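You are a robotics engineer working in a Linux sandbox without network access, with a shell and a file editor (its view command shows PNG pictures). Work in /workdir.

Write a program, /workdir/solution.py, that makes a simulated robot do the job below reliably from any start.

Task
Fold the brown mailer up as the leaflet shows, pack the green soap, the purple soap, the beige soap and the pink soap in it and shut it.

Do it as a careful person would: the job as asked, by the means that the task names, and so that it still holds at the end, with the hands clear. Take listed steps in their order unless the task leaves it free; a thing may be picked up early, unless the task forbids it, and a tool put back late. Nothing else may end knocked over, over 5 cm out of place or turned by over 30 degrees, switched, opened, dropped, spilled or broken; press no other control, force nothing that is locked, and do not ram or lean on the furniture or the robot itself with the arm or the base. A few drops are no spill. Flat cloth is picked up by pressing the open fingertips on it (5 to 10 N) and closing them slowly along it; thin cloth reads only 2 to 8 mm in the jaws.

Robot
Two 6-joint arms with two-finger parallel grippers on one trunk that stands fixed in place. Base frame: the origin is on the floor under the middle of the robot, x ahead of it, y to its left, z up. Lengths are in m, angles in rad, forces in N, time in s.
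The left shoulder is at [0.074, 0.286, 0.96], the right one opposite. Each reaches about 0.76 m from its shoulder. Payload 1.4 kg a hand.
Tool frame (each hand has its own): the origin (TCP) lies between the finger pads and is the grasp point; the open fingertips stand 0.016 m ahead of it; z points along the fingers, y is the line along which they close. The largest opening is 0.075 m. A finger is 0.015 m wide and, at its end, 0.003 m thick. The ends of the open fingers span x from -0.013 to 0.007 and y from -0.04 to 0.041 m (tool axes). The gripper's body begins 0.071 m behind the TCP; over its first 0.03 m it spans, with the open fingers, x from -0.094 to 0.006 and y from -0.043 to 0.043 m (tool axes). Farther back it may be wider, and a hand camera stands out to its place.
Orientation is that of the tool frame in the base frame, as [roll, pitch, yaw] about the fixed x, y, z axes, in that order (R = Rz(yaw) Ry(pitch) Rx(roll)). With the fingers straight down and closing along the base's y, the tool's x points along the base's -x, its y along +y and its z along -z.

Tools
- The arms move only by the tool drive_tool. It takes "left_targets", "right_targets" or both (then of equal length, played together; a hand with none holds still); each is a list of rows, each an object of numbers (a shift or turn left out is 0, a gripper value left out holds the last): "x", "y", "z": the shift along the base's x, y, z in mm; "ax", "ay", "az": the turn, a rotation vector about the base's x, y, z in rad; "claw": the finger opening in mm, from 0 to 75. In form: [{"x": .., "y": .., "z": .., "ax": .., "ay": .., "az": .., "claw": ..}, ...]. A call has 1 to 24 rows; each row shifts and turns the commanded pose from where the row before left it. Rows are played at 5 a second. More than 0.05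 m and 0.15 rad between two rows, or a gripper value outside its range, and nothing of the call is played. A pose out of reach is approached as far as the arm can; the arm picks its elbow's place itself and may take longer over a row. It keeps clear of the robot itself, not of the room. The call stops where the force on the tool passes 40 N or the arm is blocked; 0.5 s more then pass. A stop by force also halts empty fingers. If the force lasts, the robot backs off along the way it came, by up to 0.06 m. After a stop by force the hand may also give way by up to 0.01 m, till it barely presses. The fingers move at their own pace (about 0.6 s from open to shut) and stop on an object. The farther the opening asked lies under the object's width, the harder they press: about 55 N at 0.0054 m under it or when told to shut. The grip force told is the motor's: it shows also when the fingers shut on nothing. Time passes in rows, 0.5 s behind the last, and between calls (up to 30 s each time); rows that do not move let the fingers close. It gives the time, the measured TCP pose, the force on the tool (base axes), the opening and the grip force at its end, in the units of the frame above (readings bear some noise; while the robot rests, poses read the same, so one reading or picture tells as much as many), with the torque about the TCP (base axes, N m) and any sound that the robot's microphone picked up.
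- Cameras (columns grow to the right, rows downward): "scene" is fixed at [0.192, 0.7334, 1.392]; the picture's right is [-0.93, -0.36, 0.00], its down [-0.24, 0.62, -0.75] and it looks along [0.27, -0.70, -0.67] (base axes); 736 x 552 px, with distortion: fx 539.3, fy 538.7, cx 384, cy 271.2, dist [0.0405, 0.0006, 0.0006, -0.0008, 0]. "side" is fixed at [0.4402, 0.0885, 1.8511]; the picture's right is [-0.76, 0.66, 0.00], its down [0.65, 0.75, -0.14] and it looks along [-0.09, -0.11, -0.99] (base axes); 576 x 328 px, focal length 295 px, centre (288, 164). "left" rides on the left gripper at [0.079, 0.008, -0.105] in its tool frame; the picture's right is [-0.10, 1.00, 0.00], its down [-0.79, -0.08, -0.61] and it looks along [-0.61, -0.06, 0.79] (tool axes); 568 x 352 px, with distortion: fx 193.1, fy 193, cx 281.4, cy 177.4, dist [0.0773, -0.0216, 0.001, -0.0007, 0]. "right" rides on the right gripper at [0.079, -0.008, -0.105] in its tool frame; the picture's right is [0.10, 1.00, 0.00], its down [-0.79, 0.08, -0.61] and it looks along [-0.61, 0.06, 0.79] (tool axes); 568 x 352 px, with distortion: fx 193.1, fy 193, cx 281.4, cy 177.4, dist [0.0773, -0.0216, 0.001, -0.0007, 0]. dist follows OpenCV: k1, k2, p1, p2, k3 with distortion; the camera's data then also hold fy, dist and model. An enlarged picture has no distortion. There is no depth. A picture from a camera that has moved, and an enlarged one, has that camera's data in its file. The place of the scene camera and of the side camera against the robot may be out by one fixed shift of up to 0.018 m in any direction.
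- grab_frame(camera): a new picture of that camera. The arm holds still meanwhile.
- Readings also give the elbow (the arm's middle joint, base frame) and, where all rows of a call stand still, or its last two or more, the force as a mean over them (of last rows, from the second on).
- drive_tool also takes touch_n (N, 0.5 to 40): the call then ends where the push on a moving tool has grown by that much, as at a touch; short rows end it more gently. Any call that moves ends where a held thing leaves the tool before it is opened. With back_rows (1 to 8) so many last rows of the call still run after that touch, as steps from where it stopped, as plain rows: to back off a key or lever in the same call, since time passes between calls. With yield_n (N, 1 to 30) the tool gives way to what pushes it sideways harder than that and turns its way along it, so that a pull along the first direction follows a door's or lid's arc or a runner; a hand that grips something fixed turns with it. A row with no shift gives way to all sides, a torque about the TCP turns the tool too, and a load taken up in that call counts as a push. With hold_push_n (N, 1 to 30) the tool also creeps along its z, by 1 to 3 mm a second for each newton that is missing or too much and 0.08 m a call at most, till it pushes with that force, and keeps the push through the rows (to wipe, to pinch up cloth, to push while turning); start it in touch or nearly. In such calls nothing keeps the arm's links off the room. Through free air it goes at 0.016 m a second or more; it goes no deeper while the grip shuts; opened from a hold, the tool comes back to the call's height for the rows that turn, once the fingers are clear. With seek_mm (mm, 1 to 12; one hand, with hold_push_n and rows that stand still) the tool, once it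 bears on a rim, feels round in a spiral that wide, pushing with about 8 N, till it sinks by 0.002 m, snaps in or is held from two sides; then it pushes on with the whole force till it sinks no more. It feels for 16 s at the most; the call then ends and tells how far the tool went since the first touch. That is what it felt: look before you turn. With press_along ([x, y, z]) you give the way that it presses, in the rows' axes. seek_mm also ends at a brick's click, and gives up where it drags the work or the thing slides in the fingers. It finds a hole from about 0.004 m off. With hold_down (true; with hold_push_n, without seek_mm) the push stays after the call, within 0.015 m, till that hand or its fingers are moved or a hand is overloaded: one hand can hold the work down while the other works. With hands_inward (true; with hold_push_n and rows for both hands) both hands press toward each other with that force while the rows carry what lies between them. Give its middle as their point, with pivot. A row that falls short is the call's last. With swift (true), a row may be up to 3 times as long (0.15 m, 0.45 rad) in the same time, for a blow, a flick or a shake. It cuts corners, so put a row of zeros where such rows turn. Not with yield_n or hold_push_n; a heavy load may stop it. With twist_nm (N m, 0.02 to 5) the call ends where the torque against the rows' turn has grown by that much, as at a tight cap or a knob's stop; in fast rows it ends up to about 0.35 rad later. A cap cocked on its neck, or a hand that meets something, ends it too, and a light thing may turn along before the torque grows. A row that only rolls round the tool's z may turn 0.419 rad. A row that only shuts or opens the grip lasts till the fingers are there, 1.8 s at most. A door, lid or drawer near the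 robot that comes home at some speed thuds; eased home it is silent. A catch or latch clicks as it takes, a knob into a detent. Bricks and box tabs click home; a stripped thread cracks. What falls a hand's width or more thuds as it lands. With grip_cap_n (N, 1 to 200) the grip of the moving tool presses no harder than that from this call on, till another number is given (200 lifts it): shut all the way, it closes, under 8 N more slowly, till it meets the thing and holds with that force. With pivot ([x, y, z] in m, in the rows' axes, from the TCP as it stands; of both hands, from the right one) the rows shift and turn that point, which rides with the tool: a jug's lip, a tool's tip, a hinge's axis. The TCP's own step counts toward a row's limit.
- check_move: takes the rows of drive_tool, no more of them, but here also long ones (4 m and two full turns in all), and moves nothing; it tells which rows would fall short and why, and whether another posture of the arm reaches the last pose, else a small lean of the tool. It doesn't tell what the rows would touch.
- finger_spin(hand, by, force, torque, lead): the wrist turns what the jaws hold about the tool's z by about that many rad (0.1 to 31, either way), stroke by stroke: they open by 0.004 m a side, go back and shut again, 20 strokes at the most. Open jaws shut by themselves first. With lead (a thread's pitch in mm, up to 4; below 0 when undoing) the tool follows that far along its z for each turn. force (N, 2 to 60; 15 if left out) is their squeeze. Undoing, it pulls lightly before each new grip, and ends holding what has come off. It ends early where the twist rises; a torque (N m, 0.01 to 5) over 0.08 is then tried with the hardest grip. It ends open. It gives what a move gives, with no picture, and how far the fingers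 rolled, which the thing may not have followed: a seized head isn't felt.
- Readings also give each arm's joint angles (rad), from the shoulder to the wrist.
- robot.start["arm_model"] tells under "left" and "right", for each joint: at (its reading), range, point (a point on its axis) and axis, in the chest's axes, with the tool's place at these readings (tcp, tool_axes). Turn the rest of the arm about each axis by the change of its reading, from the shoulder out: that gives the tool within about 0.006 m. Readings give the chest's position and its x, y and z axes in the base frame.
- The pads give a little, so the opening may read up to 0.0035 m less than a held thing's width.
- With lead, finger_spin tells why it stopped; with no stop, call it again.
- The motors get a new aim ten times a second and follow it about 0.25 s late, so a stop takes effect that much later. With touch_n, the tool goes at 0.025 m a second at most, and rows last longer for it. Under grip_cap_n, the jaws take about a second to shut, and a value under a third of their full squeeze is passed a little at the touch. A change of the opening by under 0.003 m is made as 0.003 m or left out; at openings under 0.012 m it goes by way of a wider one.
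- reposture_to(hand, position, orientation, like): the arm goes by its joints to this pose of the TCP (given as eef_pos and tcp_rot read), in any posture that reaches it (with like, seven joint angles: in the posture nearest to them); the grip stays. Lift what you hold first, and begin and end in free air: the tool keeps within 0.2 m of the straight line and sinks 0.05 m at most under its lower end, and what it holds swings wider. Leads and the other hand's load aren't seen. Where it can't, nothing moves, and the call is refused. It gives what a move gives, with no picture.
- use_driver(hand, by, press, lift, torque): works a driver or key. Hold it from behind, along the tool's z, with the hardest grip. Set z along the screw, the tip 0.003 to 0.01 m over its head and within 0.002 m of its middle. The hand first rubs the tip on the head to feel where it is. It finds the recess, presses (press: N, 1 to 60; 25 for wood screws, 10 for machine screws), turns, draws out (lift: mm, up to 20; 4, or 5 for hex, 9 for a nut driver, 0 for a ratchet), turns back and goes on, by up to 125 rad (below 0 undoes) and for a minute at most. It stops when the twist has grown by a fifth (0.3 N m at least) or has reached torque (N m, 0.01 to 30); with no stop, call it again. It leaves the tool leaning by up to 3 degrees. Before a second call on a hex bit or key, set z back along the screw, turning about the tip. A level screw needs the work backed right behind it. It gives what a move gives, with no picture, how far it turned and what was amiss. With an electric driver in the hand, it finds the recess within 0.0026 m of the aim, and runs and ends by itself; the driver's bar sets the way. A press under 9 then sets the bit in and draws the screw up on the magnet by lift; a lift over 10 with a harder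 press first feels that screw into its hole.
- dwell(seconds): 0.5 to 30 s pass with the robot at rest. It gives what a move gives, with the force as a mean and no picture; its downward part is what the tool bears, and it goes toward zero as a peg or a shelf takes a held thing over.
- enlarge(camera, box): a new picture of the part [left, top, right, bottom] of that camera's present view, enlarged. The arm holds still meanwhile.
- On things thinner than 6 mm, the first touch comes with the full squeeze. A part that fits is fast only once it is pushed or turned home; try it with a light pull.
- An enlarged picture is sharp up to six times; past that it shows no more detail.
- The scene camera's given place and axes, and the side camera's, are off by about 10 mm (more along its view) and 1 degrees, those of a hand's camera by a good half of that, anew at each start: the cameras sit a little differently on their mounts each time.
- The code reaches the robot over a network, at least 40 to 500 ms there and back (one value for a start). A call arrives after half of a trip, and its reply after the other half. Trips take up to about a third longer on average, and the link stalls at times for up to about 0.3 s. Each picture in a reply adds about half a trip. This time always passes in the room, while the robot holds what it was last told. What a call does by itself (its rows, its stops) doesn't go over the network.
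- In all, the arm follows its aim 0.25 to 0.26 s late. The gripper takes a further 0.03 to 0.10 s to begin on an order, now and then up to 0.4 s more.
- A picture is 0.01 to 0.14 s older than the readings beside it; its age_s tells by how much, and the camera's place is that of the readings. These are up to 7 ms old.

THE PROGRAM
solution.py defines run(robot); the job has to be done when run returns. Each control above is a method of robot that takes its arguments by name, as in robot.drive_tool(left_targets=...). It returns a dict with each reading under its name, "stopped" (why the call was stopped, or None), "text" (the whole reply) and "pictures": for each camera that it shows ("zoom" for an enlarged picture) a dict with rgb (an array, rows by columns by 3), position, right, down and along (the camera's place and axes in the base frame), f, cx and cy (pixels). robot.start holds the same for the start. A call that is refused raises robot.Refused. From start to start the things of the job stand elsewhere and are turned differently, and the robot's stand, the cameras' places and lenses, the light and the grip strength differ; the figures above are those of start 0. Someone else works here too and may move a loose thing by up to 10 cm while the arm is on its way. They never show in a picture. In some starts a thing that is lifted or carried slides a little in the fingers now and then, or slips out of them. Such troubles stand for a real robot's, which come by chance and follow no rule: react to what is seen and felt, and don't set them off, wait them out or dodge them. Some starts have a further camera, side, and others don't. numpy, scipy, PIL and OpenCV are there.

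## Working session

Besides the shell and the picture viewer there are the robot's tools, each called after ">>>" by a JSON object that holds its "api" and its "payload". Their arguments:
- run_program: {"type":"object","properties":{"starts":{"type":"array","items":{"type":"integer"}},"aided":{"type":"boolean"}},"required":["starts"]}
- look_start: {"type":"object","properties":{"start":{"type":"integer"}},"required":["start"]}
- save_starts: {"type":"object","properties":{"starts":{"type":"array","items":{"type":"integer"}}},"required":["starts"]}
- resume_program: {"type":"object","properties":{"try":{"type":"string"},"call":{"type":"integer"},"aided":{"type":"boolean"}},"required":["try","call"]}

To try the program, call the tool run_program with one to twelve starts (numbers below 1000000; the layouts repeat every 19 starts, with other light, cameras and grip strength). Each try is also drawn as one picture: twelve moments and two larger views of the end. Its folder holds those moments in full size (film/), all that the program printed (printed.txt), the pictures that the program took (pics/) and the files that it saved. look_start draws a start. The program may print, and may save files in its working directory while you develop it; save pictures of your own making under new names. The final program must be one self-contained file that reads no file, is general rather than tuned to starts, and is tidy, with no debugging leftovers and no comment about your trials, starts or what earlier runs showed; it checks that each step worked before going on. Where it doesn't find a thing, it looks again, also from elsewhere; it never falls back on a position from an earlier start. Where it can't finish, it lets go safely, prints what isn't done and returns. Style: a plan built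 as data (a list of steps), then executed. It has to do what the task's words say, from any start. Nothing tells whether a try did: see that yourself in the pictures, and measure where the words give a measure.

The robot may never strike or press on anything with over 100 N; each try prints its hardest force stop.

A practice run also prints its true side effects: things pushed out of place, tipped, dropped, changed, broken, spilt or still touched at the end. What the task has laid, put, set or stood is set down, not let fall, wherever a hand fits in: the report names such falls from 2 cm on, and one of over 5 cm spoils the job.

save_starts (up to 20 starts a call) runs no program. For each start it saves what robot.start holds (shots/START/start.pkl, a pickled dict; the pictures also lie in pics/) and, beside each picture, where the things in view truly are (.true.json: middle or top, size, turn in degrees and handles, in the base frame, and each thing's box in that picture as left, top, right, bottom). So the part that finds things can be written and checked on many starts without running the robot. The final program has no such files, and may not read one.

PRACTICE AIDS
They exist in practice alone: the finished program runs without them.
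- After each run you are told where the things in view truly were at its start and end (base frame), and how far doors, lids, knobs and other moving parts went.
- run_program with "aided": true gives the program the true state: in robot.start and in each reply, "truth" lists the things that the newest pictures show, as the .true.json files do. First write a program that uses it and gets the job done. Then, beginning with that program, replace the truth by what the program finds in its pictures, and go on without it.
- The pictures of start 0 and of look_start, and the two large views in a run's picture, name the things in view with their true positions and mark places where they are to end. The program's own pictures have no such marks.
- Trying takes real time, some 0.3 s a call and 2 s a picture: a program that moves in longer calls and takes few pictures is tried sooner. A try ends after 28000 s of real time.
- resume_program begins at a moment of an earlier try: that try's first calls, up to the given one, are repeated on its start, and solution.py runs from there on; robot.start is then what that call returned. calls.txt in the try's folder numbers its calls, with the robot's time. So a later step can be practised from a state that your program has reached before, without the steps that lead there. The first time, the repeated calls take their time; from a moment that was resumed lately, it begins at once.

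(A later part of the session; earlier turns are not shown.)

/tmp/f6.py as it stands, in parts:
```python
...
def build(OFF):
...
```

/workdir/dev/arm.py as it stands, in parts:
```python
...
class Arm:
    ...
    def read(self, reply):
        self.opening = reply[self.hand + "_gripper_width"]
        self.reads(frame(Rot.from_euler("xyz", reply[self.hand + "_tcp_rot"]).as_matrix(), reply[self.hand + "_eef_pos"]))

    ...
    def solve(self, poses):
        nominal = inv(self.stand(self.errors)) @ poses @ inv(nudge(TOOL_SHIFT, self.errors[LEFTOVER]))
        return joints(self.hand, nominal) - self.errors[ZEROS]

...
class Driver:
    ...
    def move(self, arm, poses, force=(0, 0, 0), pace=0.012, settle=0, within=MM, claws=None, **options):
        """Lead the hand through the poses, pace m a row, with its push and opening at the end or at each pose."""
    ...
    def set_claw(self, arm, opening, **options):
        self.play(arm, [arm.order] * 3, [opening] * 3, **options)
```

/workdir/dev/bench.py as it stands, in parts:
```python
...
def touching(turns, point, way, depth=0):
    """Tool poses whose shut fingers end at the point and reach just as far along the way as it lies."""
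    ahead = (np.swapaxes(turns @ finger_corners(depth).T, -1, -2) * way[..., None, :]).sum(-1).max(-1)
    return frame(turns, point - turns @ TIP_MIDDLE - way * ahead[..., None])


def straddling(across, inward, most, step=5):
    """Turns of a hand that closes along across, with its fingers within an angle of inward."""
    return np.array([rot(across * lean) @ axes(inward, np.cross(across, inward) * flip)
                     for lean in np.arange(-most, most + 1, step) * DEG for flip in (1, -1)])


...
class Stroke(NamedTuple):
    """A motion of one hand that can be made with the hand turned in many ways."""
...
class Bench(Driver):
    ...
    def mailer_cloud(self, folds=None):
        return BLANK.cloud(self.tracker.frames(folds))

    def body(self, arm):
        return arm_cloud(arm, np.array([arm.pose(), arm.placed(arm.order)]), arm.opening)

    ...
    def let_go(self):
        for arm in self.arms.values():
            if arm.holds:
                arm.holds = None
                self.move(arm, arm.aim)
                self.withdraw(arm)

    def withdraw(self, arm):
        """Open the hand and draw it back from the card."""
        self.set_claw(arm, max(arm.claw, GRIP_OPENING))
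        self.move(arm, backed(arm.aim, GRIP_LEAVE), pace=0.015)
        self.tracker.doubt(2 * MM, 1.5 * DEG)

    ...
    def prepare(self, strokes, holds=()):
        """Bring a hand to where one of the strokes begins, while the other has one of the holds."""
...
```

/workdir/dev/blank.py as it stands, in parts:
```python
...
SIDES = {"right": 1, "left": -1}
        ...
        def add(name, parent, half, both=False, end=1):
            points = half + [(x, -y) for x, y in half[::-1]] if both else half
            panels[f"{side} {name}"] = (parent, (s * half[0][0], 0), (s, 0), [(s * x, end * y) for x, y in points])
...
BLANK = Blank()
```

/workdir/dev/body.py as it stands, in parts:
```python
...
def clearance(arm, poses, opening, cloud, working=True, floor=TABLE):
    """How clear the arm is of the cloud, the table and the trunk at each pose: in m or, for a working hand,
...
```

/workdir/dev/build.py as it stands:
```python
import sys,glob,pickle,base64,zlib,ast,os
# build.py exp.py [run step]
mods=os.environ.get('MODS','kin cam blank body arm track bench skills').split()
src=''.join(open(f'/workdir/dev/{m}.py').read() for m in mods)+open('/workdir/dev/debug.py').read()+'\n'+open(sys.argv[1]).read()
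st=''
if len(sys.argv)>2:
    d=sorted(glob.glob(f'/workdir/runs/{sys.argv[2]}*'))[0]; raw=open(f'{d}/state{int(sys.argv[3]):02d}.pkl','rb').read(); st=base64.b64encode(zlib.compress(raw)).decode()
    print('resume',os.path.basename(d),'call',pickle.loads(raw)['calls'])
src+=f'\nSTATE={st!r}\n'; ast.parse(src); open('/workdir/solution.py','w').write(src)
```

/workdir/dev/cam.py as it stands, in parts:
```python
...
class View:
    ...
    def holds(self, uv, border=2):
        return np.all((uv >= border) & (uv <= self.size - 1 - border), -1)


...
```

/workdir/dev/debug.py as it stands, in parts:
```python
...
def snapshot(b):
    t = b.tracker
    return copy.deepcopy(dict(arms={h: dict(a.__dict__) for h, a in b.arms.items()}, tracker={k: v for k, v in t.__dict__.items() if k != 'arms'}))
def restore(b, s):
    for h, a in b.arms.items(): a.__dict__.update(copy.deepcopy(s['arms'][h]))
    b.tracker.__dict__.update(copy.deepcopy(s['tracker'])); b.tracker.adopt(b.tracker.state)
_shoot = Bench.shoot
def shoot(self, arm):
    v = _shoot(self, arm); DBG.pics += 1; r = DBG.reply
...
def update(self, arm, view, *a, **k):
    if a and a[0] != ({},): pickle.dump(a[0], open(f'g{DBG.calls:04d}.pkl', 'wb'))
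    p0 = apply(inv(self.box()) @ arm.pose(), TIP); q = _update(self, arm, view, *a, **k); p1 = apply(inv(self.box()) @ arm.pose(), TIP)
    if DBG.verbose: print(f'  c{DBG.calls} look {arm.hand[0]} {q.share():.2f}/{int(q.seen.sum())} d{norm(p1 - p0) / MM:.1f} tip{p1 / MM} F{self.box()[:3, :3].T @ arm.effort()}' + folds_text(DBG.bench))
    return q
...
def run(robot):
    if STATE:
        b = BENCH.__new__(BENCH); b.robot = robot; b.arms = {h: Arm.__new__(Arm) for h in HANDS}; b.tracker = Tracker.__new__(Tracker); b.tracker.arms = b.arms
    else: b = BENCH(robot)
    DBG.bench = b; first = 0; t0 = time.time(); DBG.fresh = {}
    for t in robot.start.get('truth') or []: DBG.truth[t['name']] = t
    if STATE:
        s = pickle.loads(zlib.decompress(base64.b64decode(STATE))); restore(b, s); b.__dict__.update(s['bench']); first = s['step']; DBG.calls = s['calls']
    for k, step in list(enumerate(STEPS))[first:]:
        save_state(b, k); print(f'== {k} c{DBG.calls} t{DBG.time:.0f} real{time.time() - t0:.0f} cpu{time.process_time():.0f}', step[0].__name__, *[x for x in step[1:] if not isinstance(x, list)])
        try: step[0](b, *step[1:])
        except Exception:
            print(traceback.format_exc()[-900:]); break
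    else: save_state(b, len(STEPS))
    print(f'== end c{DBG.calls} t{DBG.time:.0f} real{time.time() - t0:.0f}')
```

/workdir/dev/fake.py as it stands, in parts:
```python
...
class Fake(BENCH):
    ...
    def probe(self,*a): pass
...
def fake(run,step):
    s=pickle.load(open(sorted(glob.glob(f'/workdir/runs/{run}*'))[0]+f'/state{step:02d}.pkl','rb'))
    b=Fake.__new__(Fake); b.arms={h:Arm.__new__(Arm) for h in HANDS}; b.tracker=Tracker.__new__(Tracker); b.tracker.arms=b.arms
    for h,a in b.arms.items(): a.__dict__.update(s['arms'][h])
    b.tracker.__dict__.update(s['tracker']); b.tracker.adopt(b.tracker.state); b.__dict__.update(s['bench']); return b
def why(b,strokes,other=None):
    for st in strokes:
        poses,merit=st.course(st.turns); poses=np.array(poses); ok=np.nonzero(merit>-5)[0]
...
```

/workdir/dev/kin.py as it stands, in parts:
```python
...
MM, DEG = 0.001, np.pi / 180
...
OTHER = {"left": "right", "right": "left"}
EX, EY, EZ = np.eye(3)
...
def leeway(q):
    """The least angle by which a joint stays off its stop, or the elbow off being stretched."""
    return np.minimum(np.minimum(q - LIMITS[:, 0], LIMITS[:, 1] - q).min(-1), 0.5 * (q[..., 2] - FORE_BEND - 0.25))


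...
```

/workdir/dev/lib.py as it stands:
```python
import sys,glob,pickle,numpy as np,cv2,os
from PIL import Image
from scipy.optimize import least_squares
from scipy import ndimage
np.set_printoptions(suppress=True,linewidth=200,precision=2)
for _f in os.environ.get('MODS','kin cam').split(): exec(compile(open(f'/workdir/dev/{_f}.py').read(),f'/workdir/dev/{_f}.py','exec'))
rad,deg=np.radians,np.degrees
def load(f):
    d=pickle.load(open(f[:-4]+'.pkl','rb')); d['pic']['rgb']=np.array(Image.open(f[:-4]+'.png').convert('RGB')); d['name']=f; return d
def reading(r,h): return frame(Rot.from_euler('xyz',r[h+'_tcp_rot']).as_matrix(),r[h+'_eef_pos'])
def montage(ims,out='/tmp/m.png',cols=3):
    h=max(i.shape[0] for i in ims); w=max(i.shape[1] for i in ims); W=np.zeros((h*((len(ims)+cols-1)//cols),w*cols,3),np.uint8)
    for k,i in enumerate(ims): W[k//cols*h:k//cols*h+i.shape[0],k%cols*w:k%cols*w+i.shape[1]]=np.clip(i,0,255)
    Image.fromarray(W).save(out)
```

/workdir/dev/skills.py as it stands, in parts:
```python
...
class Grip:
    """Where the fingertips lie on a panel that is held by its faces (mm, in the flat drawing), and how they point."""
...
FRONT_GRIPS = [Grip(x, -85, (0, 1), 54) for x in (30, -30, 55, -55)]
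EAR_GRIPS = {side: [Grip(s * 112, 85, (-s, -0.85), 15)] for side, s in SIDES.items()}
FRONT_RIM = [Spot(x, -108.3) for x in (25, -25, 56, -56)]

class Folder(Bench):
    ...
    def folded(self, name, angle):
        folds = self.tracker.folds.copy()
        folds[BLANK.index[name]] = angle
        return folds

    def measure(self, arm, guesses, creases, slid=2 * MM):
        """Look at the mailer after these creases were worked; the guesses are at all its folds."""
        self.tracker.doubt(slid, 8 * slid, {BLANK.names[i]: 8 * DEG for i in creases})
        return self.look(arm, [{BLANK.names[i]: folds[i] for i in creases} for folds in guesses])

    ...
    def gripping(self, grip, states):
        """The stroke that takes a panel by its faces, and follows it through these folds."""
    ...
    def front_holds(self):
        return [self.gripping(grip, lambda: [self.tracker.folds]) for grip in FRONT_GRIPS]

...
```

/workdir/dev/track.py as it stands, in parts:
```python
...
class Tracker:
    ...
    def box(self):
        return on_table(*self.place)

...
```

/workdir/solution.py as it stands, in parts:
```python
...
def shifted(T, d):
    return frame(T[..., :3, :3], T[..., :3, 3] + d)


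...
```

```bash
cd /workdir; python3 - <<'E'
s=open('dev/debug.py').read()
s=s.replace("""    return copy.deepcopy(dict(arms={h: dict(a.__dict__) for h, a in b.arms.items()},""","""    return copy.deepcopy(dict(arms={h: dict(a.__dict__, holds=a.holds and tuple(a.holds.tips)) for h, a in b.arms.items()},""")
s=s.replace("""    for h, a in b.arms.items(): a.__dict__.update(copy.deepcopy(s['arms'][h]))
""","""    for h, a in b.arms.items():
        a.__dict__.update(copy.deepcopy(s['arms'][h]))
        if a.holds: a.holds = [g for g in ALL_GRIPS if tuple(g.tips) == a.holds][0]
""")
s=s.replace("print(traceback.format_exc()[-900:]); break","print('\\n'.join(l[:130] for l in traceback.format_exc().splitlines() if l.strip()[:1] not in '~^')[-700:]); break")
open('dev/debug.py','w').write(s)
s=open('dev/skills.py').read()
s=s.replace("FRONT_RIM =","ALL_GRIPS = FRONT_GRIPS + sum(EAR_GRIPS.values(), [])\nFRONT_RIM =")
open('dev/skills.py','w').write(s)
s=open('dev/fake.py').read()
s=s.replace("    for h,a in b.arms.items(): a.__dict__.update(s['arms'][h])\n","    for h,a in b.arms.items():\n        a.__dict__.update(s['arms'][h])\n        if a.holds: a.holds=[g for g in ALL_GRIPS if tuple(g.tips)==a.holds][0]\n")
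open('dev/fake.py','w').write(s)
E
python3 dev/build.py /tmp/e.py 043 9
```

```text
resume 043_start11 call 313
```

>>> {"api": "resume_program", "payload": {"try": "043_start11", "call": 313, "aided": true}}

```text
start 11: the program ran to its end; ended at 649 s after 104 calls; force stops 0; side effects: sampler front is still touched; picture: runs/044_start11/film.png
truly, at the start (base frame, m): brown mailer middle [0.373, 0.154, 0.741], turned -109.0 degrees; green soap middle [0.428, -0.239, 0.754], turned 149.0 degrees; brown mailer inside top [0.377, 0.152, 0.742], turned -109.0 degrees; purple soap middle [0.358, -0.204, 0.754], turned 152.0 degrees; beige soap middle [0.396, -0.303, 0.754], turned 155.0 degrees; pink soap middle [0.326, -0.269, 0.754], turned 158.0 degrees; green soap tray middle [0.377, -0.254, 0.745], turned 154.0 degrees; brown mailer right front ear middle [0.261, 0.077, 0.741], turned to -0.0 degrees (shut 90.0, open 0.0); brown mailer right wall top middle [0.327, 0.019, 0.741], turned to 0.0 degrees (shut 90.0, open 0.0); brown mailer right inner wall middle [0.318, -0.008, 0.741], turned to 0.0 degrees (shut 90.0, open 0.0); brown mailer right outer wall middle [0.337, 0.046, 0.741], turned to -0.0 degrees (shut 90.0, open 0.0); brown mailer right back ear middle [0.415, 0.024, 0.741], turned to 0.0 degrees (shut 90.0, open 0.0); brown mailer front wall middle [0.295, 0.18, 0.741], turned to 0.0 degrees (shut 90.0, open 0.0); brown mailer back wall middle [0.451, 0.127, 0.741], turned to -0.0 degrees (shut 90.0, open 0.0); brown mailer right lid wing middle [0.498, 0.009, 0.741], turned to 0.0 degrees (shut 90.0, open 0.0); brown mailer left front ear middle [0.332, 0.283, 0.741], turned to -0.0 degrees (shut 90.0, open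 0.0)
truly, at the end (base frame, m): brown mailer middle [0.402, 0.055, 0.741], turned -93.0 degrees; green soap middle [0.428, -0.239, 0.754], turned 149.0 degrees; brown mailer inside top [0.406, 0.054, 0.743], turned -93.0 degrees; purple soap middle [0.358, -0.204, 0.754], turned 152.0 degrees; beige soap middle [0.396, -0.303, 0.754], turned 155.0 degrees; pink soap middle [0.326, -0.269, 0.754], turned 158.0 degrees; brown mailer right front ear middle [0.364, -0.03, 0.768], turned to 85.2 degrees (shut 90.0, open 0.0); brown mailer left inner wall middle [0.409, 0.2, 0.802], turned to 1.4 degrees (shut 90.0, open 0.0); brown mailer front wall middle [0.344, 0.057, 0.767], turned to 85.9 degrees (shut 90.0, open 0.0); brown mailer left wall top middle [0.408, 0.181, 0.781], turned to 1.4 degrees (shut 90.0, open 0.0); brown mailer right outer wall middle [0.397, -0.052, 0.759], turned to 41.8 degrees (shut 90.0, open 0.0); brown mailer right wall top middle [0.396, -0.073, 0.778], turned to 3.5 degrees (shut 90.0, open 0.0); brown mailer left outer wall middle [0.407, 0.16, 0.76], turned to 45.1 degrees (shut 90.0, open 0.0); brown mailer right inner wall middle [0.395, -0.093, 0.799], turned to 1.3 degrees (shut 90.0, open 0.0); brown mailer left front ear middle [0.372, 0.144, 0.768], turned to 82.5 degrees (shut 90.0, open 0.0); brown mailer right back ear middle [0.459, -0.038, 0.775], turned to 77.4 degrees (shut 90.0, open 0.0)
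truly, parts that move: brown mailer right front ear turns from 90 (shut) to 0 (open) degrees: -0 at the start, -11.4 to 161.6 on the way, 85.2 at the end; brown mailer right wall top turns from 90 (shut) to 0 (open) degrees: 0 at the start, 0 to 15.7 on the way, 3.5 at the end; brown mailer right inner wall turns from 90 (shut) to 0 (open) degrees: 0 at the start, 0 to 13.6 on the way, 1.3 at the end; brown mailer right outer wall turns from 90 (shut) to 0 (open) degrees: -0 at the start, -0 to 85.6 on the way, 41.8 at the end; brown mailer right back ear turns from 90 (shut) to 0 (open) degrees: 0 at the start, 0 to 86.9 on the way, 77.4 at the end; brown mailer front wall turns from 90 (shut) to 0 (open) degrees: 0 at the start, 0 to 86.1 on the way, 85.9 at the end; brown mailer back wall turns from 90 (shut) to 0 (open) degrees: -0 at the start, -0 to 87.2 on the way, 35.8 at the end; brown mailer right lid wing turns from 90 (shut) to 0 (open) degrees: 0 at the start, 0 to 0.3 on the way, 0.3 at the end
] F[1.1 0.2 5.3] fw=86~1(81) M(406, 50, 741, -92, 0) est[408.5  52.3 -92. ]
  c346 arrive l s4.2 z[ 4  0 -9] x[-8 -4 -4]
  c348 look l 0.65/181 d0.3 tip[-116.   -89.7   36.8] F[ 1.7  0.8 -9.4] fw=86~1(86) M(404, 50, 741, -93, 0) est[408.3  52.4 -91.9]
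  c352 look l 0.62/198 d0.5 tip[-109.5  -47.3   35.6] F[ 0.4  0.5 -0.5] fw=82~1(86) lfe=50~2(47)
  c354 look l 0.61/160 d0.6 tip[-72.3 -31.7  38.7] F[ 1.8  0.5 -4. ] fw=86~1(86) lfe=113~8(123)
  c356 look l 0.69/160 d0.9 tip[-56.8 -36.8  37.2] F[ 1.1  0.1 -1.7] lfe=135~11(146)
  c359 look l 0.57/225 d1.4 tip[-117.4  -27.5   46.7] F[-2.5 -0.   6.7] lfe=71~4(78)
== 11 c359 t556 real118 cpu5 outer right
  c362 arrive l s3.2 z[  1   1 -10] x[-10   0  -1]
  c365 look l 0.64/151 d3.3 tip[-54.3 -65.9  68.2] F[-0.5  0.9 -3.4] fw=85~1(84) bw=38~0(36) M(407, 53, 741, -93, 0) est[410.9  54.2 -92.2]
  c371 arrive r s4.0 z[-7  0 -7] x[ 3 -9 -3]
  c373 look r 0.62/243 d3.5 tip[220.8 -14.3  15.5] F[-1.8  0.5 -0.5] M(407, 54, 741, -92, 0) est[413.7  56.9 -92.6]
  c381 look r 0.57/218 d4.7 tip[171.4  -0.8  54.7] F[-2.2 -0.3 -0.4] fw=85~1(85) row=37~4(21) rwtT=-0~7(16) riw=-0~7(14) M(405, 56, 741, -91, 0) est[408.3  53.9 -91.9]
  c383 look r 0.58/209 d3.8 tip[112.7  -5.5  98.7] F[-1.7  1.3 -0.5] row=73~3(69) rwtT=-0~9(11) riw=0~9(8)
  c385 look r 0.61/203 d2.0 tip[ 83.8  -7.7 103.6] F[-3.2  1.  -2.4] rbe=76~1(87) rfe=26~1(89) row=87~2(86) rwtT=6~9(10) riw=6~10(8)
  c388 look r 0.56/236 d1.5 tip[173.  -11.6  72. ] F[ 2.4 -0.6  3.3] rbe=76~1(78) rfe=26~1(85) row=46~4(42) rwtT=0~11(4) riw=0~12(1)
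== 12 c388 t602 real200 cpu7 outer left
  c391 arrive r s3.1 z[ -1   1 -10] x[10  0 -1]
  c394 look r 0.52/222 d2.0 tip[ 55.3 -60.3  73.5] F[ 1.   0.4 -0.8] rwtT=-2~8(4) riw=6~9(1) M(406, 54, 741, -92, 0) est[410.7  56.7 -92.4]
  c400 arrive l s4.0 z[ 7  0 -7] x[-3 -9 -3]
  c402 look l 0.76/204 d2.7 tip[-218.2   -6.3   16.7] F[ 1.8  0.4 -2.1] M(404, 54, 742, -93, 0) est[409.4  55.5 -92.2]
  c410 look l 0.64/184 d6.5 tip[-178.1   -2.8   53.6] F[ 3.3 -0.8  0.4] low=37~4(21) lwtT=-2~7(14) liw=-2~7(13) M(402, 55, 741, -93, 0) est[405.9  53.4 -91.4]
  c412 look l 0.66/172 d3.9 tip[-108.7   -9.7   94.6] F[1.8 0.3 0.4] lfe=72~1(87) low=71~2(73) lwtT=5~8(8) liw=4~9(7)
  c414 look l 0.62/161 d1.0 tip[-74.1  -7.9  98.1] F[ 1.8  0.4 -1.6] lbe=77~0(93) lfe=72~1(90) low=88~3(90) lwtT=7~10(10) liw=7~11(9)
  c417 look l 0.76/175 d0.8 tip[-171.1   -9.1   75.8] F[-1.1 -1.1 -0.2] lfe=72~1(82) low=45~2(45) lwtT=2~11(1) liw=2~12(1)
== end c417 t649 real276
```

```bash
cd /workdir; head -22 runs/044_start11/printed.txt | cut -c1-200; S=1 C=3 D=f python3 dev/show.py 044 333 337 340 381 385 417; ls runs/044_start11/*.pkl | head -30 | xargs -n1 basename | tr '\n' ' '
```

```text
== 9 c313 t0 real0 cpu0 fear right
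  c313 arrive l s3.1 z[  3   1 -10] x[-10   0  -3]
  c315 look l 0.80/208 d1.2 tip[-66.5 -64.3  69.8] F[ 1.  -0.1  2.6] fw=82~0(82) bw=38~0(39) rbe=76~1(76) rfe=-10~1(-11) lbe=77~1(77) lfe=0~8(-11) M(407, 49, 741, -92, 0) est[411.1  51.6 -91.9]
  c320 arrive r s4.1 z[ -2   0 -10] x[ 4 -9 -1]
  c322 look r 0.87/181 d6.3 tip[115.1 -94.9  35.6] F[-1.7 -0.8 -5. ] lfe=-10~1(-11) M(400, 50, 741, -92, 0) est[407.   50.7 -92.4]
  c327 look r 0.92/228 d1.1 tip[109.9 -41.3  39.3] F[ 0.3  0.5 -0. ] fw=86~1(83) rfe=50~7(54) M(400, 51, 741, -92, 0) est[406.1  51.6 -92.3]
  c329 look r 0.86/237 d0.9 tip[ 62.4 -22.3  38.6] F[-0.5 -1.  -2.6] fw=74~1(83) rfe=110~3(125)
  c331 look r 0.84/282 d0.6 tip[ 53.8 -42.1  35.7] F[-1.1 -0.5 -1.9] fw=86~1(83) rfe=57~8(162)
  c334 look r 0.95/220 d0.8 tip[132.6 -64.4  43.3] F[0.8 0.2 5.1] rfe=27~12(85)
== 10 c334 t517 real58 cpu3 fear left
  c337 arrive r s2.7 z[-6  1 -8] x[ 8  0 -6]
  c340 look r 0.69/245 d4.6 tip[ 79.6 -68.1  61.9] F[1.1 0.2 5.3] fw=86~1(81) M(406, 50, 741, -92, 0) est[408.5  52.3 -92. ]
  c346 arrive l s4.2 z[ 4  0 -9] x[-8 -4 -4]
  c348 look l 0.65/181 d0.3 tip[-116.   -89.7   36.8] F[ 1.7  0.8 -9.4] fw=86~1(86) M(404, 50, 741, -93, 0) est[408.3  52.4 -91.9]
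  c352 look l 0.62/198 d0.5 tip[-109.5  -47.3   35.6] F[ 0.4  0.5 -0.5] fw=82~1(86) lfe=50~2(47)
  c354 look l 0.61/160 d0.6 tip[-72.3 -31.7  38.7] F[ 1.8  0.5 -4. ] fw=86~1(86) lfe=113~8(123)
  c356 look l 0.69/160 d0.9 tip[-56.8 -36.8  37.2] F[ 1.1  0.1 -1.7] lfe=135~11(146)
  c359 look l 0.57/225 d1.4 tip[-117.4  -27.5   46.7] F[-2.5 -0.   6.7] lfe=71~4(78)
== 11 c359 t556 real118 cpu5 outer right
  c362 arrive l s3.2 z[  1   1 -10] x[-10   0  -1]
  c365 look l 0.64/151 d3.3 tip[-54.3 -65.9  68.2] F[-0.5  0.9 -3.4] fw=85~1(84) bw=38~0(36) M(407, 53, 741, -93, 0) est[410.9  54.2 -92.2]
  c371 arrive r s4.0 z[-7  0 -7] x[ 3 -9 -3]
c0315_left.pkl c0322_right.pkl c0327_right.pkl c0329_right.pkl c0331_right.pkl c0334_right.pkl c0340_right.pkl c0348_left.pkl c0352_left.pkl c0354_left.pkl c0356_left.pkl c0359_left.pkl c0365_left.pkl c0373_right.pkl c0381_right.pkl c0383_right.pkl c0385_right.pkl c0388_right.pkl c0394_right.pkl c0402_left.pkl c0410_left.pkl c0412_left.pkl c0414_left.pkl c0417_left.pkl g0327.pkl g0329.pkl g0331.pkl g0334.pkl g0352.pkl g0354.pkl 
```

View /workdir/runs/044_start11/film.png

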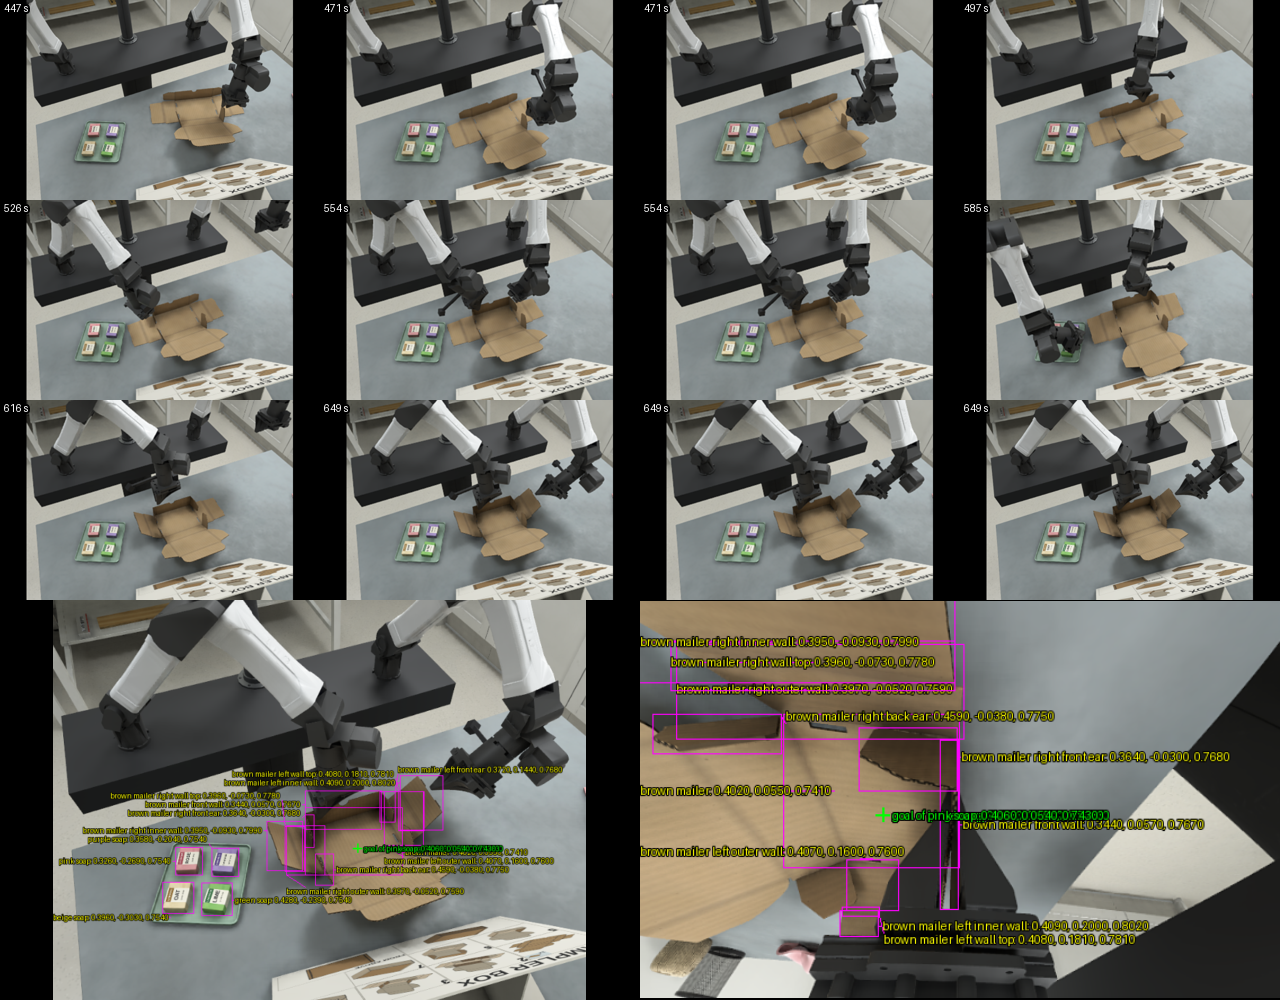

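```bash
cd /workdir; cat >> dev/skills.py <<'E'

    def rolled(self, side, folds):
        folds = folds.copy()
        folds[[BLANK.index[f"{side} {name}"] for name in SIDE_PARTS]] = np.pi / 2
        return folds

    def rolling(self, side, y, folds):
        """The stroke that pushes a side wall up, rolls its inner wall over and squeezes the two together."""
        s, outer = SIDES[side], folds[BLANK.index[f"{side} outer wall"]]
        rising = [(93 + 108 * np.cos(a), 108 * np.sin(a) - 20, 60) for a in np.linspace(outer, 85 * DEG, 3)]
        path = np.array([np.add(rising[0], (14, 0, 0)), *rising, *ROLL[:, :3]]) * MM

        def course(turns):
            return [self.tracker.box() @ touching(turns, np.array([s * (x + opening / 2), y * MM, z]), -EZ) for x, z, opening in path], -turns[..., 2, 2]
        own = np.isin(BLANK.skin_owner, [BLANK.index[f"{side} {name}"] for name in SIDE_PARTS])
        scenes = [self.mailer_cloud(folds)] + [self.mailer_cloud(folds)[~own]] * (len(path) - 1)
        return Stroke(course, straddling(EX, -EZ, 45), scenes, list(path[:, 2]), side)

    def roll(self, side, holds):
        work = self.prepare([self.rolling(side, y, self.tracker.folds) for y in (-20, -5, 10)], holds)
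        arm, poses, openings = work.arm, work.poses(), work.stroke.openings
        pushes = np.vstack([[[0, 0], [0, 0], [-1, 0], [-1.5, 0]], ROLL[:, 3:]]) @ [self.tracker.box()[:3, 0] * SIDES[side], EZ]
        for a, b in ((1, 5), (5, 8), (8, 10), (10, 11)):
            self.move(arm, poses[a:b], pushes[a:b], pace=0.008, claws=openings[a:b], grip_cap_n=20)
            self.probe(arm, 'roll')
        self.move(arm, poses[-1], pushes[-1], claws=0)
        self.set_claw(arm, 0)
        self.probe(arm, 'squeezed')
        self.move(arm, poses[-1], claws=0.022)
        self.probe(arm, 'opened')
        self.withdraw(arm)
        self.measure(arm, [self.rolled(side, self.tracker.folds)], [BLANK.index[f"{side} {name}"] for name in SIDE_PARTS])
E
python3 - <<'E'
s=open('/workdir/dev/skills.py').read()
s=s.replace("FRONT_RIM =",'''SIDE_PARTS = ("outer wall", "wall top", "inner wall", "front ear", "back ear")
ROLL = np.array([(87, 88, 60, -2, 0), (68, 84, 60, -3, -1), (55, 72, 60, -3, -3), (50, 55, 60, -3, -5), (51, 44, 54, -3, -5),
                 (55, 35, 38, -3, -4), (60, 28, 29, -3, -3), (80, 24, 8, -3, -1)])
FRONT_RIM =''')
open('/workdir/dev/skills.py','w').write(s)
E
cat >> dev/e0.py <<'E'
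def fix(b,**k):
    for n,a in k.items():
        i=[j for j,m in enumerate(BLANK.names) if ''.join(w[0] for w in m.split())==n][0]; b.tracker.folds[i]=a*DEG
def earholds(b,side): return [b.gripping(g,lambda:[b.tracker.folds]) for g in EAR_GRIPS[side]]
def roll1(b,side): b.roll(side,earholds(b,OTHER[side]))
def roll2(b,side): b.roll(side,b.front_holds())
E
cat > /tmp/t.py <<'E'
exec(open('/workdir/dev/fake.py').read()); b=fake('044',13)
fix(b,rfe=85,lfe=82,rwt=3,riw=1)
print(b.tracker.folds/DEG)
for st in [(back,True,('left',)),(roll1,'right'),(roll2,'left')]:
    print(st[0].__name__,st[1:]); t=time.time()
    try: st[0](b,*st[1:])
    except Trouble as e: print('trouble',e); break
E
python3 /tmp/t.py
```

```text
[ 0.  85.2 37.8  0.   0.  76.  85.  44.3  3.   1.   0.  77.  82.  44.7  2.5  2.3  0. ]
back (True, ('left',))
trouble no hand gets there
```

```bash
cd /workdir; cat > /tmp/t.py <<'E'
exec(open('/workdir/dev/fake.py').read()); b=fake('044',13)
fix(b,rfe=85,lfe=82,rwt=3,riw=1)
b.let_go()
for side in ('left','right'):
  s=SIDES[side]
  for g in [Grip(s*112,85,(-s,-0.85),15),Grip(s*112,88,(-s,-1.1),15),Grip(s*108,90,(-s,-1.3),15)]:
    st=lambda: [b.folded('back wall',a) for a in np.linspace(37.8,92,3)*DEG]
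    k=b.gripping(g,st); why(b,[k])
    # which panels are in the way
    poses=np.array(k.course(k.turns)[0]); 
    for i in range(len(k.turns)):
        for arm in [b.arms[side]]:
            if leeway(arm.solve(poses[:,i])).min()<0.07: continue
            o=''
            for j,f in enumerate([b.tracker.folds]+st()):
                cl=b.mailer_cloud(f); c=[clearance(arm,poses[j,i][None],k.openings[j],cl[BLANK.skin_owner==p])[0] if (p!=g.panel or j==0) else 9 for p in range(len(f))]
                o+=f' {min(c):.1f}:{BLANK.names[np.argmin(c)]}'
            print('  ',i,o)
E
python3 /tmp/t.py 2>&1 | cut -c1-200 | head -60
```

```text
[-112.   85.] n22 | l reach8 +trunk8 clear0 best0.9 both0 [5.  0.9 0.9 0.9] | r reach0 +trunk0 clear0 best0.9 both0
   7  4.4:tuck flap 0.0:left wing 0.0:left wing 0.0:left wing
   9  5.0:base 0.2:left wing 0.4:left wing 0.4:left wing
   11  5.0:base 0.9:left wing 0.9:left wing 0.9:left wing
   13  5.0:base 1.7:left wing 1.7:left wing 0.7:left inner wall
   15  5.0:base 2.5:left wing 2.5:left wing 0.3:base
   17  5.0:base 3.1:left wing 2.9:left inner wall -0.8:base
   19  5.0:base 3.1:left inner wall 2.5:left inner wall -1.8:base
   21  5.0:base 2.9:left inner wall 2.3:left inner wall -2.9:base
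[-112.   88.] n22 | l reach5 +trunk5 clear1 best1.1 both1 [5.  1.5 1.5 1.1] | r reach0 +trunk0 clear1 best1.1 both0
   13  5.0:tuck flap 0.0:left wing 0.0:left wing 0.0:left wing
   15  5.0:base 0.8:left wing 0.8:left wing 0.8:left wing
   17  5.0:base 1.5:left wing 1.5:left wing 1.1:left inner wall
   19  5.0:base 2.1:left wing 2.1:left wing 0.7:left inner wall
   21  5.0:base 2.8:left wing 2.9:left wing 0.1:base
[-108.   90.] n22 | l reach3 +trunk3 clear1 best1.2 both1 [5.  1.5 1.5 1.2] | r reach0 +trunk0 clear1 best1.2 both0
   17  4.8:tuck flap 0.0:left wing 0.0:left wing 0.0:left wing
   19  5.0:base 0.8:left wing 0.8:left wing 0.8:left wing
   21  5.0:base 1.5:left wing 1.5:left wing 1.2:left inner wall
[112.  85.] n22 | l reach0 +trunk0 clear0 best0.9 both0 | r reach5 +trunk5 clear0 best0.9 both0 [5.  1.6 1.6 0.8]
   0  5.0:base 2.8:right inner wall 2.3:right inner wall -2.9:base
   2  5.0:base 3.1:right inner wall 2.6:right inner wall -1.8:base
   4  5.0:base 3.0:right wing 2.9:right inner wall -0.8:base
   6  5.0:base 2.4:right wing 2.4:right wing 0.2:right inner wall
   8  5.0:base 1.6:right wing 1.6:right wing 0.8:right inner wall
[112.  88.] n22 | l reach0 +trunk0 clear1 best1.2 both0 | r reach3 +trunk3 clear1 best1.2 both1 [5.  1.3 1.3 1.2]
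   0  5.0:base 2.8:right wing 2.9:right wing 0.1:base
   2  5.0:base 2.1:right wing 2.1:right wing 0.6:right inner wall
   4  5.0:base 1.3:right wing 1.3:right wing 1.2:right inner wall
[108.  90.] n22 | l reach0 +trunk0 clear1 best1.2 both0 | r reach1 +trunk1 clear1 best1.2 both1 [5.  1.3 1.3 1.2]
   0  5.0:base 1.3:right wing 1.3:right wing 1.2:right inner wall
```

```bash
cd /workdir; sed -i 's/^EAR_GRIPS = .*/EAR_GRIPS = {side: [Grip(s * x, y, (-s, -1.1), 15) for x, y in ((112, 85), (112, 89), (108, 90))] for side, s in SIDES.items()}/' dev/skills.py; cat > /tmp/t.py <<'E'
exec(open('/workdir/dev/fake.py').read()); b=fake('044',13)
fix(b,rfe=85,lfe=82,rwt=3,riw=1)
for st in [(back,True,('left',)),(roll1,'right'),(roll2,'left')]:
    print(st[0].__name__,st[1:]); t=time.time()
    try: st[0](b,*st[1:])
    except Trouble as e:
        print('trouble',e); why(b,[b.rolling(st[1],y,b.tracker.folds) for y in (-20,-5,10)],b.body(b.arms[OTHER[st[1]]])); break
E
python3 /tmp/t.py
```

```text
back (True, ('left',))
   l s1.7 z[  2   0 -10] x[ -1 -10   0] at[-89  69  39]
roll1 ('right',)
   r s2.8 z[ 0  5 -9] x[ 0 -9 -5] at[200 -20  58]
roll2 ('left',)
   r s2.3 z[-7  1 -7] x[ 7  1 -7] at[ 30 -59  29]
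   l s3.0 z[ 0  6 -8] x[ 0 -8 -6] at[-200  -20   59]
```

```bash
cd /workdir; (cat dev/e0.py; echo "STEPS=[0]*13+[(lambda b:fix(b,rfe=85,lfe=82,rwt=3,riw=1),),(back,True,('left',)),(roll1,'right'),(zoom,'r1')]") > /tmp/e.py; python3 dev/build.py /tmp/e.py 044 13
```

```text
resume 044_start11 call 417
```

>>> {"api": "resume_program", "payload": {"try": "044_start11", "call": 417, "aided": true}}

```text
start 11: the program ran to its end; ended at 698 s after 34 calls; force stops 0; side effects: sampler left back ear is still touched; sampler right inner is still touched; picture: runs/045_start11/film.png
truly, at the start (base frame, m): brown mailer middle [0.373, 0.154, 0.741], turned -109.0 degrees; green soap middle [0.428, -0.239, 0.754], turned 149.0 degrees; brown mailer inside top [0.377, 0.152, 0.742], turned -109.0 degrees; purple soap middle [0.358, -0.204, 0.754], turned 152.0 degrees; beige soap middle [0.396, -0.303, 0.754], turned 155.0 degrees; pink soap middle [0.326, -0.269, 0.754], turned 158.0 degrees; green soap tray middle [0.377, -0.254, 0.745], turned 154.0 degrees; brown mailer right front ear middle [0.261, 0.077, 0.741], turned to -0.0 degrees (shut 90.0, open 0.0); brown mailer right wall top middle [0.327, 0.019, 0.741], turned to 0.0 degrees (shut 90.0, open 0.0); brown mailer right inner wall middle [0.318, -0.008, 0.741], turned to 0.0 degrees (shut 90.0, open 0.0); brown mailer right outer wall middle [0.337, 0.046, 0.741], turned to -0.0 degrees (shut 90.0, open 0.0); brown mailer right back ear middle [0.415, 0.024, 0.741], turned to 0.0 degrees (shut 90.0, open 0.0); brown mailer front wall middle [0.295, 0.18, 0.741], turned to 0.0 degrees (shut 90.0, open 0.0); brown mailer back wall middle [0.451, 0.127, 0.741], turned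 to -0.0 degrees (shut 90.0, open 0.0); brown mailer right lid wing middle [0.498, 0.009, 0.741], turned to 0.0 degrees (shut 90.0, open 0.0); brown mailer left front ear middle [0.332, 0.283, 0.741], turned to -0.0 degrees (shut 90.0, open 0.0)
truly, at the end (base frame, m): brown mailer middle [0.396, 0.06, 0.741], turned -96.0 degrees; green soap middle [0.428, -0.239, 0.754], turned 149.0 degrees; brown mailer inside top [0.4, 0.059, 0.742], turned -96.0 degrees; purple soap middle [0.358, -0.204, 0.754], turned 152.0 degrees; beige soap middle [0.396, -0.303, 0.754], turned 155.0 degrees; pink soap middle [0.326, -0.269, 0.754], turned 158.0 degrees; brown mailer left back ear middle [0.436, 0.144, 0.766], turned to 81.2 degrees (shut 90.0, open 0.0); brown mailer right inner wall middle [0.388, -0.024, 0.8], turned to 34.7 degrees (shut 90.0, open 0.0); brown mailer left outer wall middle [0.407, 0.172, 0.746], turned to 10.5 degrees (shut 90.0, open 0.0); brown mailer right wall top middle [0.385, -0.05, 0.79], turned to 66.3 degrees (shut 90.0, open 0.0); brown mailer right front ear middle [0.354, -0.023, 0.768], turned to 85.2 degrees (shut 90.0, open 0.0); brown mailer left front ear middle [0.371, 0.152, 0.768], turned to 77.4 degrees (shut 90.0, open 0.0); brown mailer left wall top middle [0.41, 0.201, 0.751], turned to 1.1 degrees (shut 90.0, open 0.0); brown mailer right outer wall middle [0.387, -0.04, 0.764], turned to 60.8 degrees (shut 90.0, open 0.0); brown mailer left lid wing middle [0.461, 0.15, 0.85], turned to 0.3 degrees (shut 90.0, open 0.0); brown mailer left inner wall middle [0.413, 0.229, 0.758], turned to 1.2 degrees (shut 90.0, open 0.0)
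truly, parts that move: brown mailer right front ear turns from 90 (shut) to 0 (open) degrees: -0 at the start, -11.4 to 161.6 on the way, 85.2 at the end; brown mailer right wall top turns from 90 (shut) to 0 (open) degrees: 0 at the start, 0 to 100.9 on the way, 66.3 at the end; brown mailer right inner wall turns from 90 (shut) to 0 (open) degrees: 0 at the start, 0 to 61.7 on the way, 34.7 at the end; brown mailer right outer wall turns from 90 (shut) to 0 (open) degrees: -0 at the start, -0 to 90.5 on the way, 60.8 at the end; brown mailer right back ear turns from 90 (shut) to 0 (open) degrees: 0 at the start, 0 to 90.1 on the way, 89.5 at the end; brown mailer front wall turns from 90 (shut) to 0 (open) degrees: 0 at the start, 0 to 86.1 on the way, 84.8 at the end; brown mailer back wall turns from 90 (shut) to 0 (open) degrees: -0 at the start, -0 to 90.5 on the way, 90.5 at the end; brown mailer right lid wing turns from 90 (shut) to 0 (open) degrees: 0 at the start, 0 to 0.3 on the way, 0.3 at the end
== 13 c417 t0 real0 cpu1 <lambda>
== 14 c417 t0 real0 cpu1 back True ('left',)
  c420 arrive l s1.7 z[  2   0 -10] x[ -1 -10   0]
  c423 look l 0.60/214 d3.1 tip[-96.9  65.6  82. ] F[ 0.2  0.4 -2.8] fw=85~0(85) bw=38~0(36) rbe=76~0 rfe=85~1 row=44~1 rwtT=3~8 lbe=77~0(81) lfe=82~1(81) low=45~1(45) liw=3~10(1) M(402, 55, 741, -93, 0) est[407.8  55.8 -92.1]
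  c430 probe twisted tip[-89.5  27.7  29.6] z[ 1.8  8.1 -5.6] w1.4 F[ -0.4   1.8 -13.6] bw=38~0(90) lbe=77~0(78) lfe=82~1(78) low=45~1(11) M(398, 57, 741, -93, 0) est[407.8  55.8 -92.1]
== 15 c430 t671 real24 cpu1 roll1 right
  c430 arrive r s2.8 z[ 0  5 -9] x[ 0 -9 -5]
  c432 look r 0.47/148 d0.2 tip[215.4 -18.5  56.5] F[-0.2  1.8 -3.8] bw=92~4(90)
  c435 probe roll tip[107.2 -14.   96.5] z[-0.3  5.2 -8.5] w59.9 F[-0.5 -0.8  0. ] row=44~1(90) rwtT=3~8(10) riw=1~9(6) M(398, 57, 741, -94, 0) est[407.8  55.8 -92.1]
  c437 probe roll tip[ 69.6 -18.1  55.5] z[-0.3  5.1 -8.6] w59.9 F[-1.9  0.6 -5.4] rbe=76~0(90) rfe=85~1(90) rwtT=3~8(81) riw=1~9(11) lbe=77~8(80) M(396, 58, 741, -95, 0) est[407.8  55.8 -92.1]
  c439 probe roll tip[ 63.7 -19.4  40.8] z[-0.3  5.  -8.6] w40.3 F[-2.6  1.5 -5. ] rfe=85~1(93) rwtT=3~8(99) riw=1~9(14) M(396, 59, 741, -95, 0) est[407.8  55.8 -92.1]
  c441 probe roll tip[ 68.9 -18.8  38. ] z[-0.1  5.1 -8.6] w28.3 F[ -3.    3.4 -10.3] rwtT=3~8(101) riw=1~9(30)
  c444 probe squeezed tip[ 75.4 -18.2  34.8] z[-0.2  5.1 -8.6] w14.8 F[-3.3  1.  -2.4] rfe=85~1(90) rwtT=3~8(98) riw=1~9(62) M(397, 60, 741, -95, 0) est[407.8  55.8 -92.1]
  c446 probe opened tip[ 73.6 -17.   34.9] z[-0.3  5.1 -8.6] w21.8 F[ 0.6  3.4 -7.2] row=44~1(89) riw=1~9(51)
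  c449 look r 0.66/167 d12.1 tip[ 88.4 -25.3  66.1] F[ 0.9 -2.2  5.2] bw=90~1 rbe=90~8 rfe=90~8(85) row=88~2(61) rwtT=90~12(66) riw=90~12(35) M(396, 60, 741, -96, 0) est[402.4  60.4 -95.3]
== 16 c449 t696 real74 cpu3 zoom r1
  c451 zoom r1
== end c451 t696 real77
```

```bash
cd /workdir; S=1 C=3 D=n python3 dev/show.py 045 430 435 437 441 444 449; ls runs/045_start11/*.png
```

```text
runs/045_start11/film.png
runs/045_start11/z0451_r1.png
```

View /tmp/m.png

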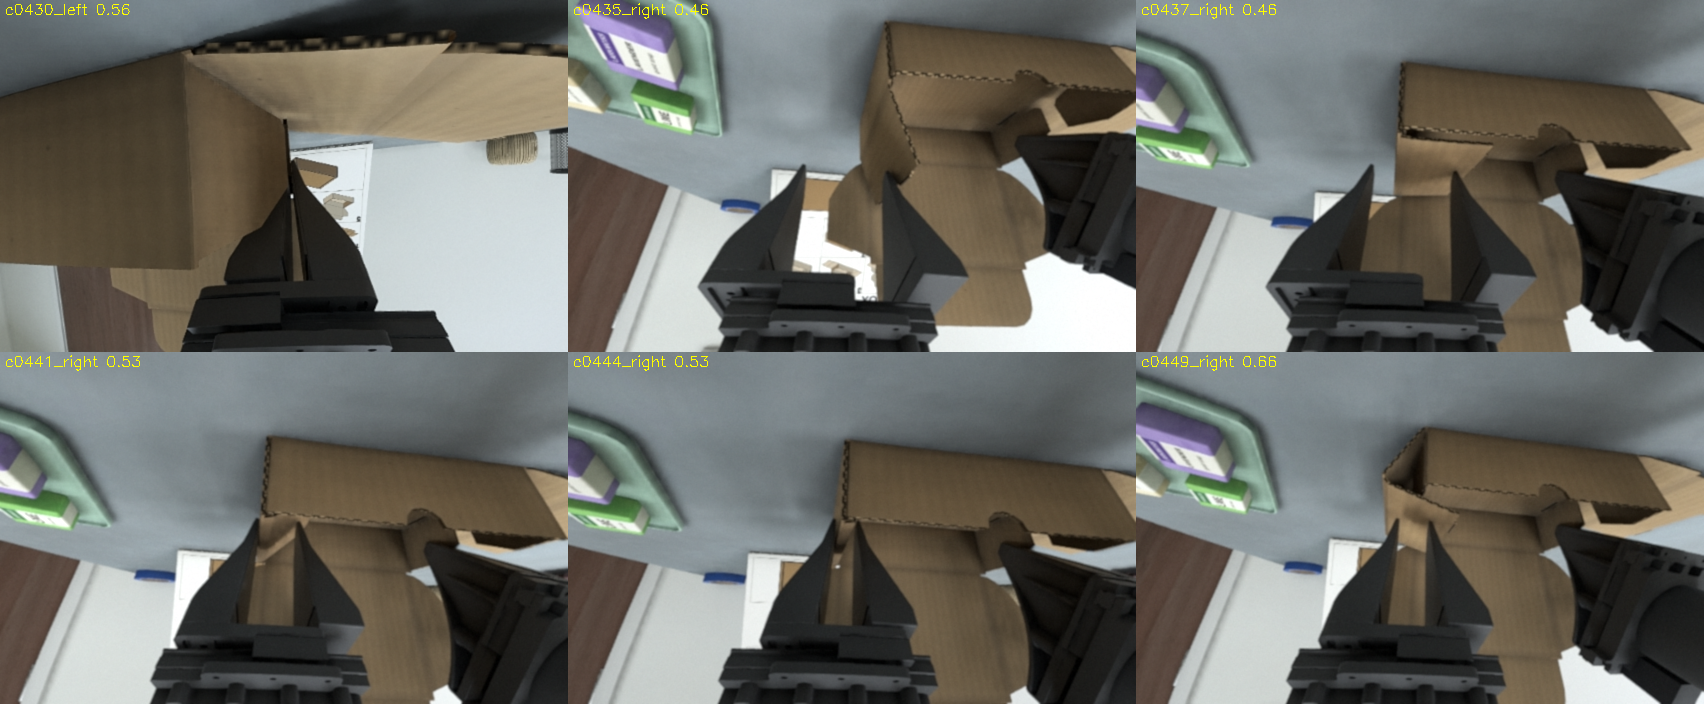

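```bash
cd /workdir; cat > dev/build.py <<'E'
import sys,glob,pickle,base64,zlib,ast,os
# build.py exp.py [run step|cNNN]
mods=os.environ.get('MODS','kin cam blank body arm track bench skills').split()
src=''.join(open(f'/workdir/dev/{m}.py').read() for m in mods)+open('/workdir/dev/debug.py').read()+'\n'+open(sys.argv[1]).read()
st=''
if len(sys.argv)>2:
    d=sorted(glob.glob(f'/workdir/runs/{sys.argv[2]}*'))[0]
    if sys.argv[3][0]=='c':
        n=int(sys.argv[3][1:]); s=pickle.load(open(glob.glob(f'{d}/c{n:04d}_*.pkl')[0],'rb'))['state']; s.update(calls=n,step=0); s.setdefault('bench',pickle.load(open(sorted(glob.glob(d+'/state*.pkl'))[-1],'rb'))['bench']); raw=pickle.dumps(s)
    else: raw=open(f'{d}/state{int(sys.argv[3]):02d}.pkl','rb').read()
    st=base64.b64encode(zlib.compress(raw)).decode()
    print('resume',os.path.basename(d),'call',pickle.loads(raw)['calls'])
src+=f'\nSTATE={st!r}\n'; ast.parse(src); open('/workdir/solution.py','w').write(src)
E
(cat dev/e0.py; cat <<'E'
def test(b):
    a=b.arms['right']
    b.move(a,a.aim,claws=0.022); b.probe(a,'eased')
    b.move(a,shifted(a.aim,-0.008*EZ),-12*EZ); b.probe(a,'down')
    b.move(a,a.aim,-2*EZ); b.probe(a,'light')
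    for cap in (15,25,35,200):
        b.set_claw(a,0,grip_cap_n=cap); b.probe(a,f'cap{cap}')
    b.set_claw(a,0.03); b.probe(a,'open')
    b.withdraw(a); b.probe(a,'out')
STEPS=[(test,),(zoom,'r1')]
E
) > /tmp/e.py; python3 dev/build.py /tmp/e.py 045 c444
```

```text
resume 045_start11 call 444
```

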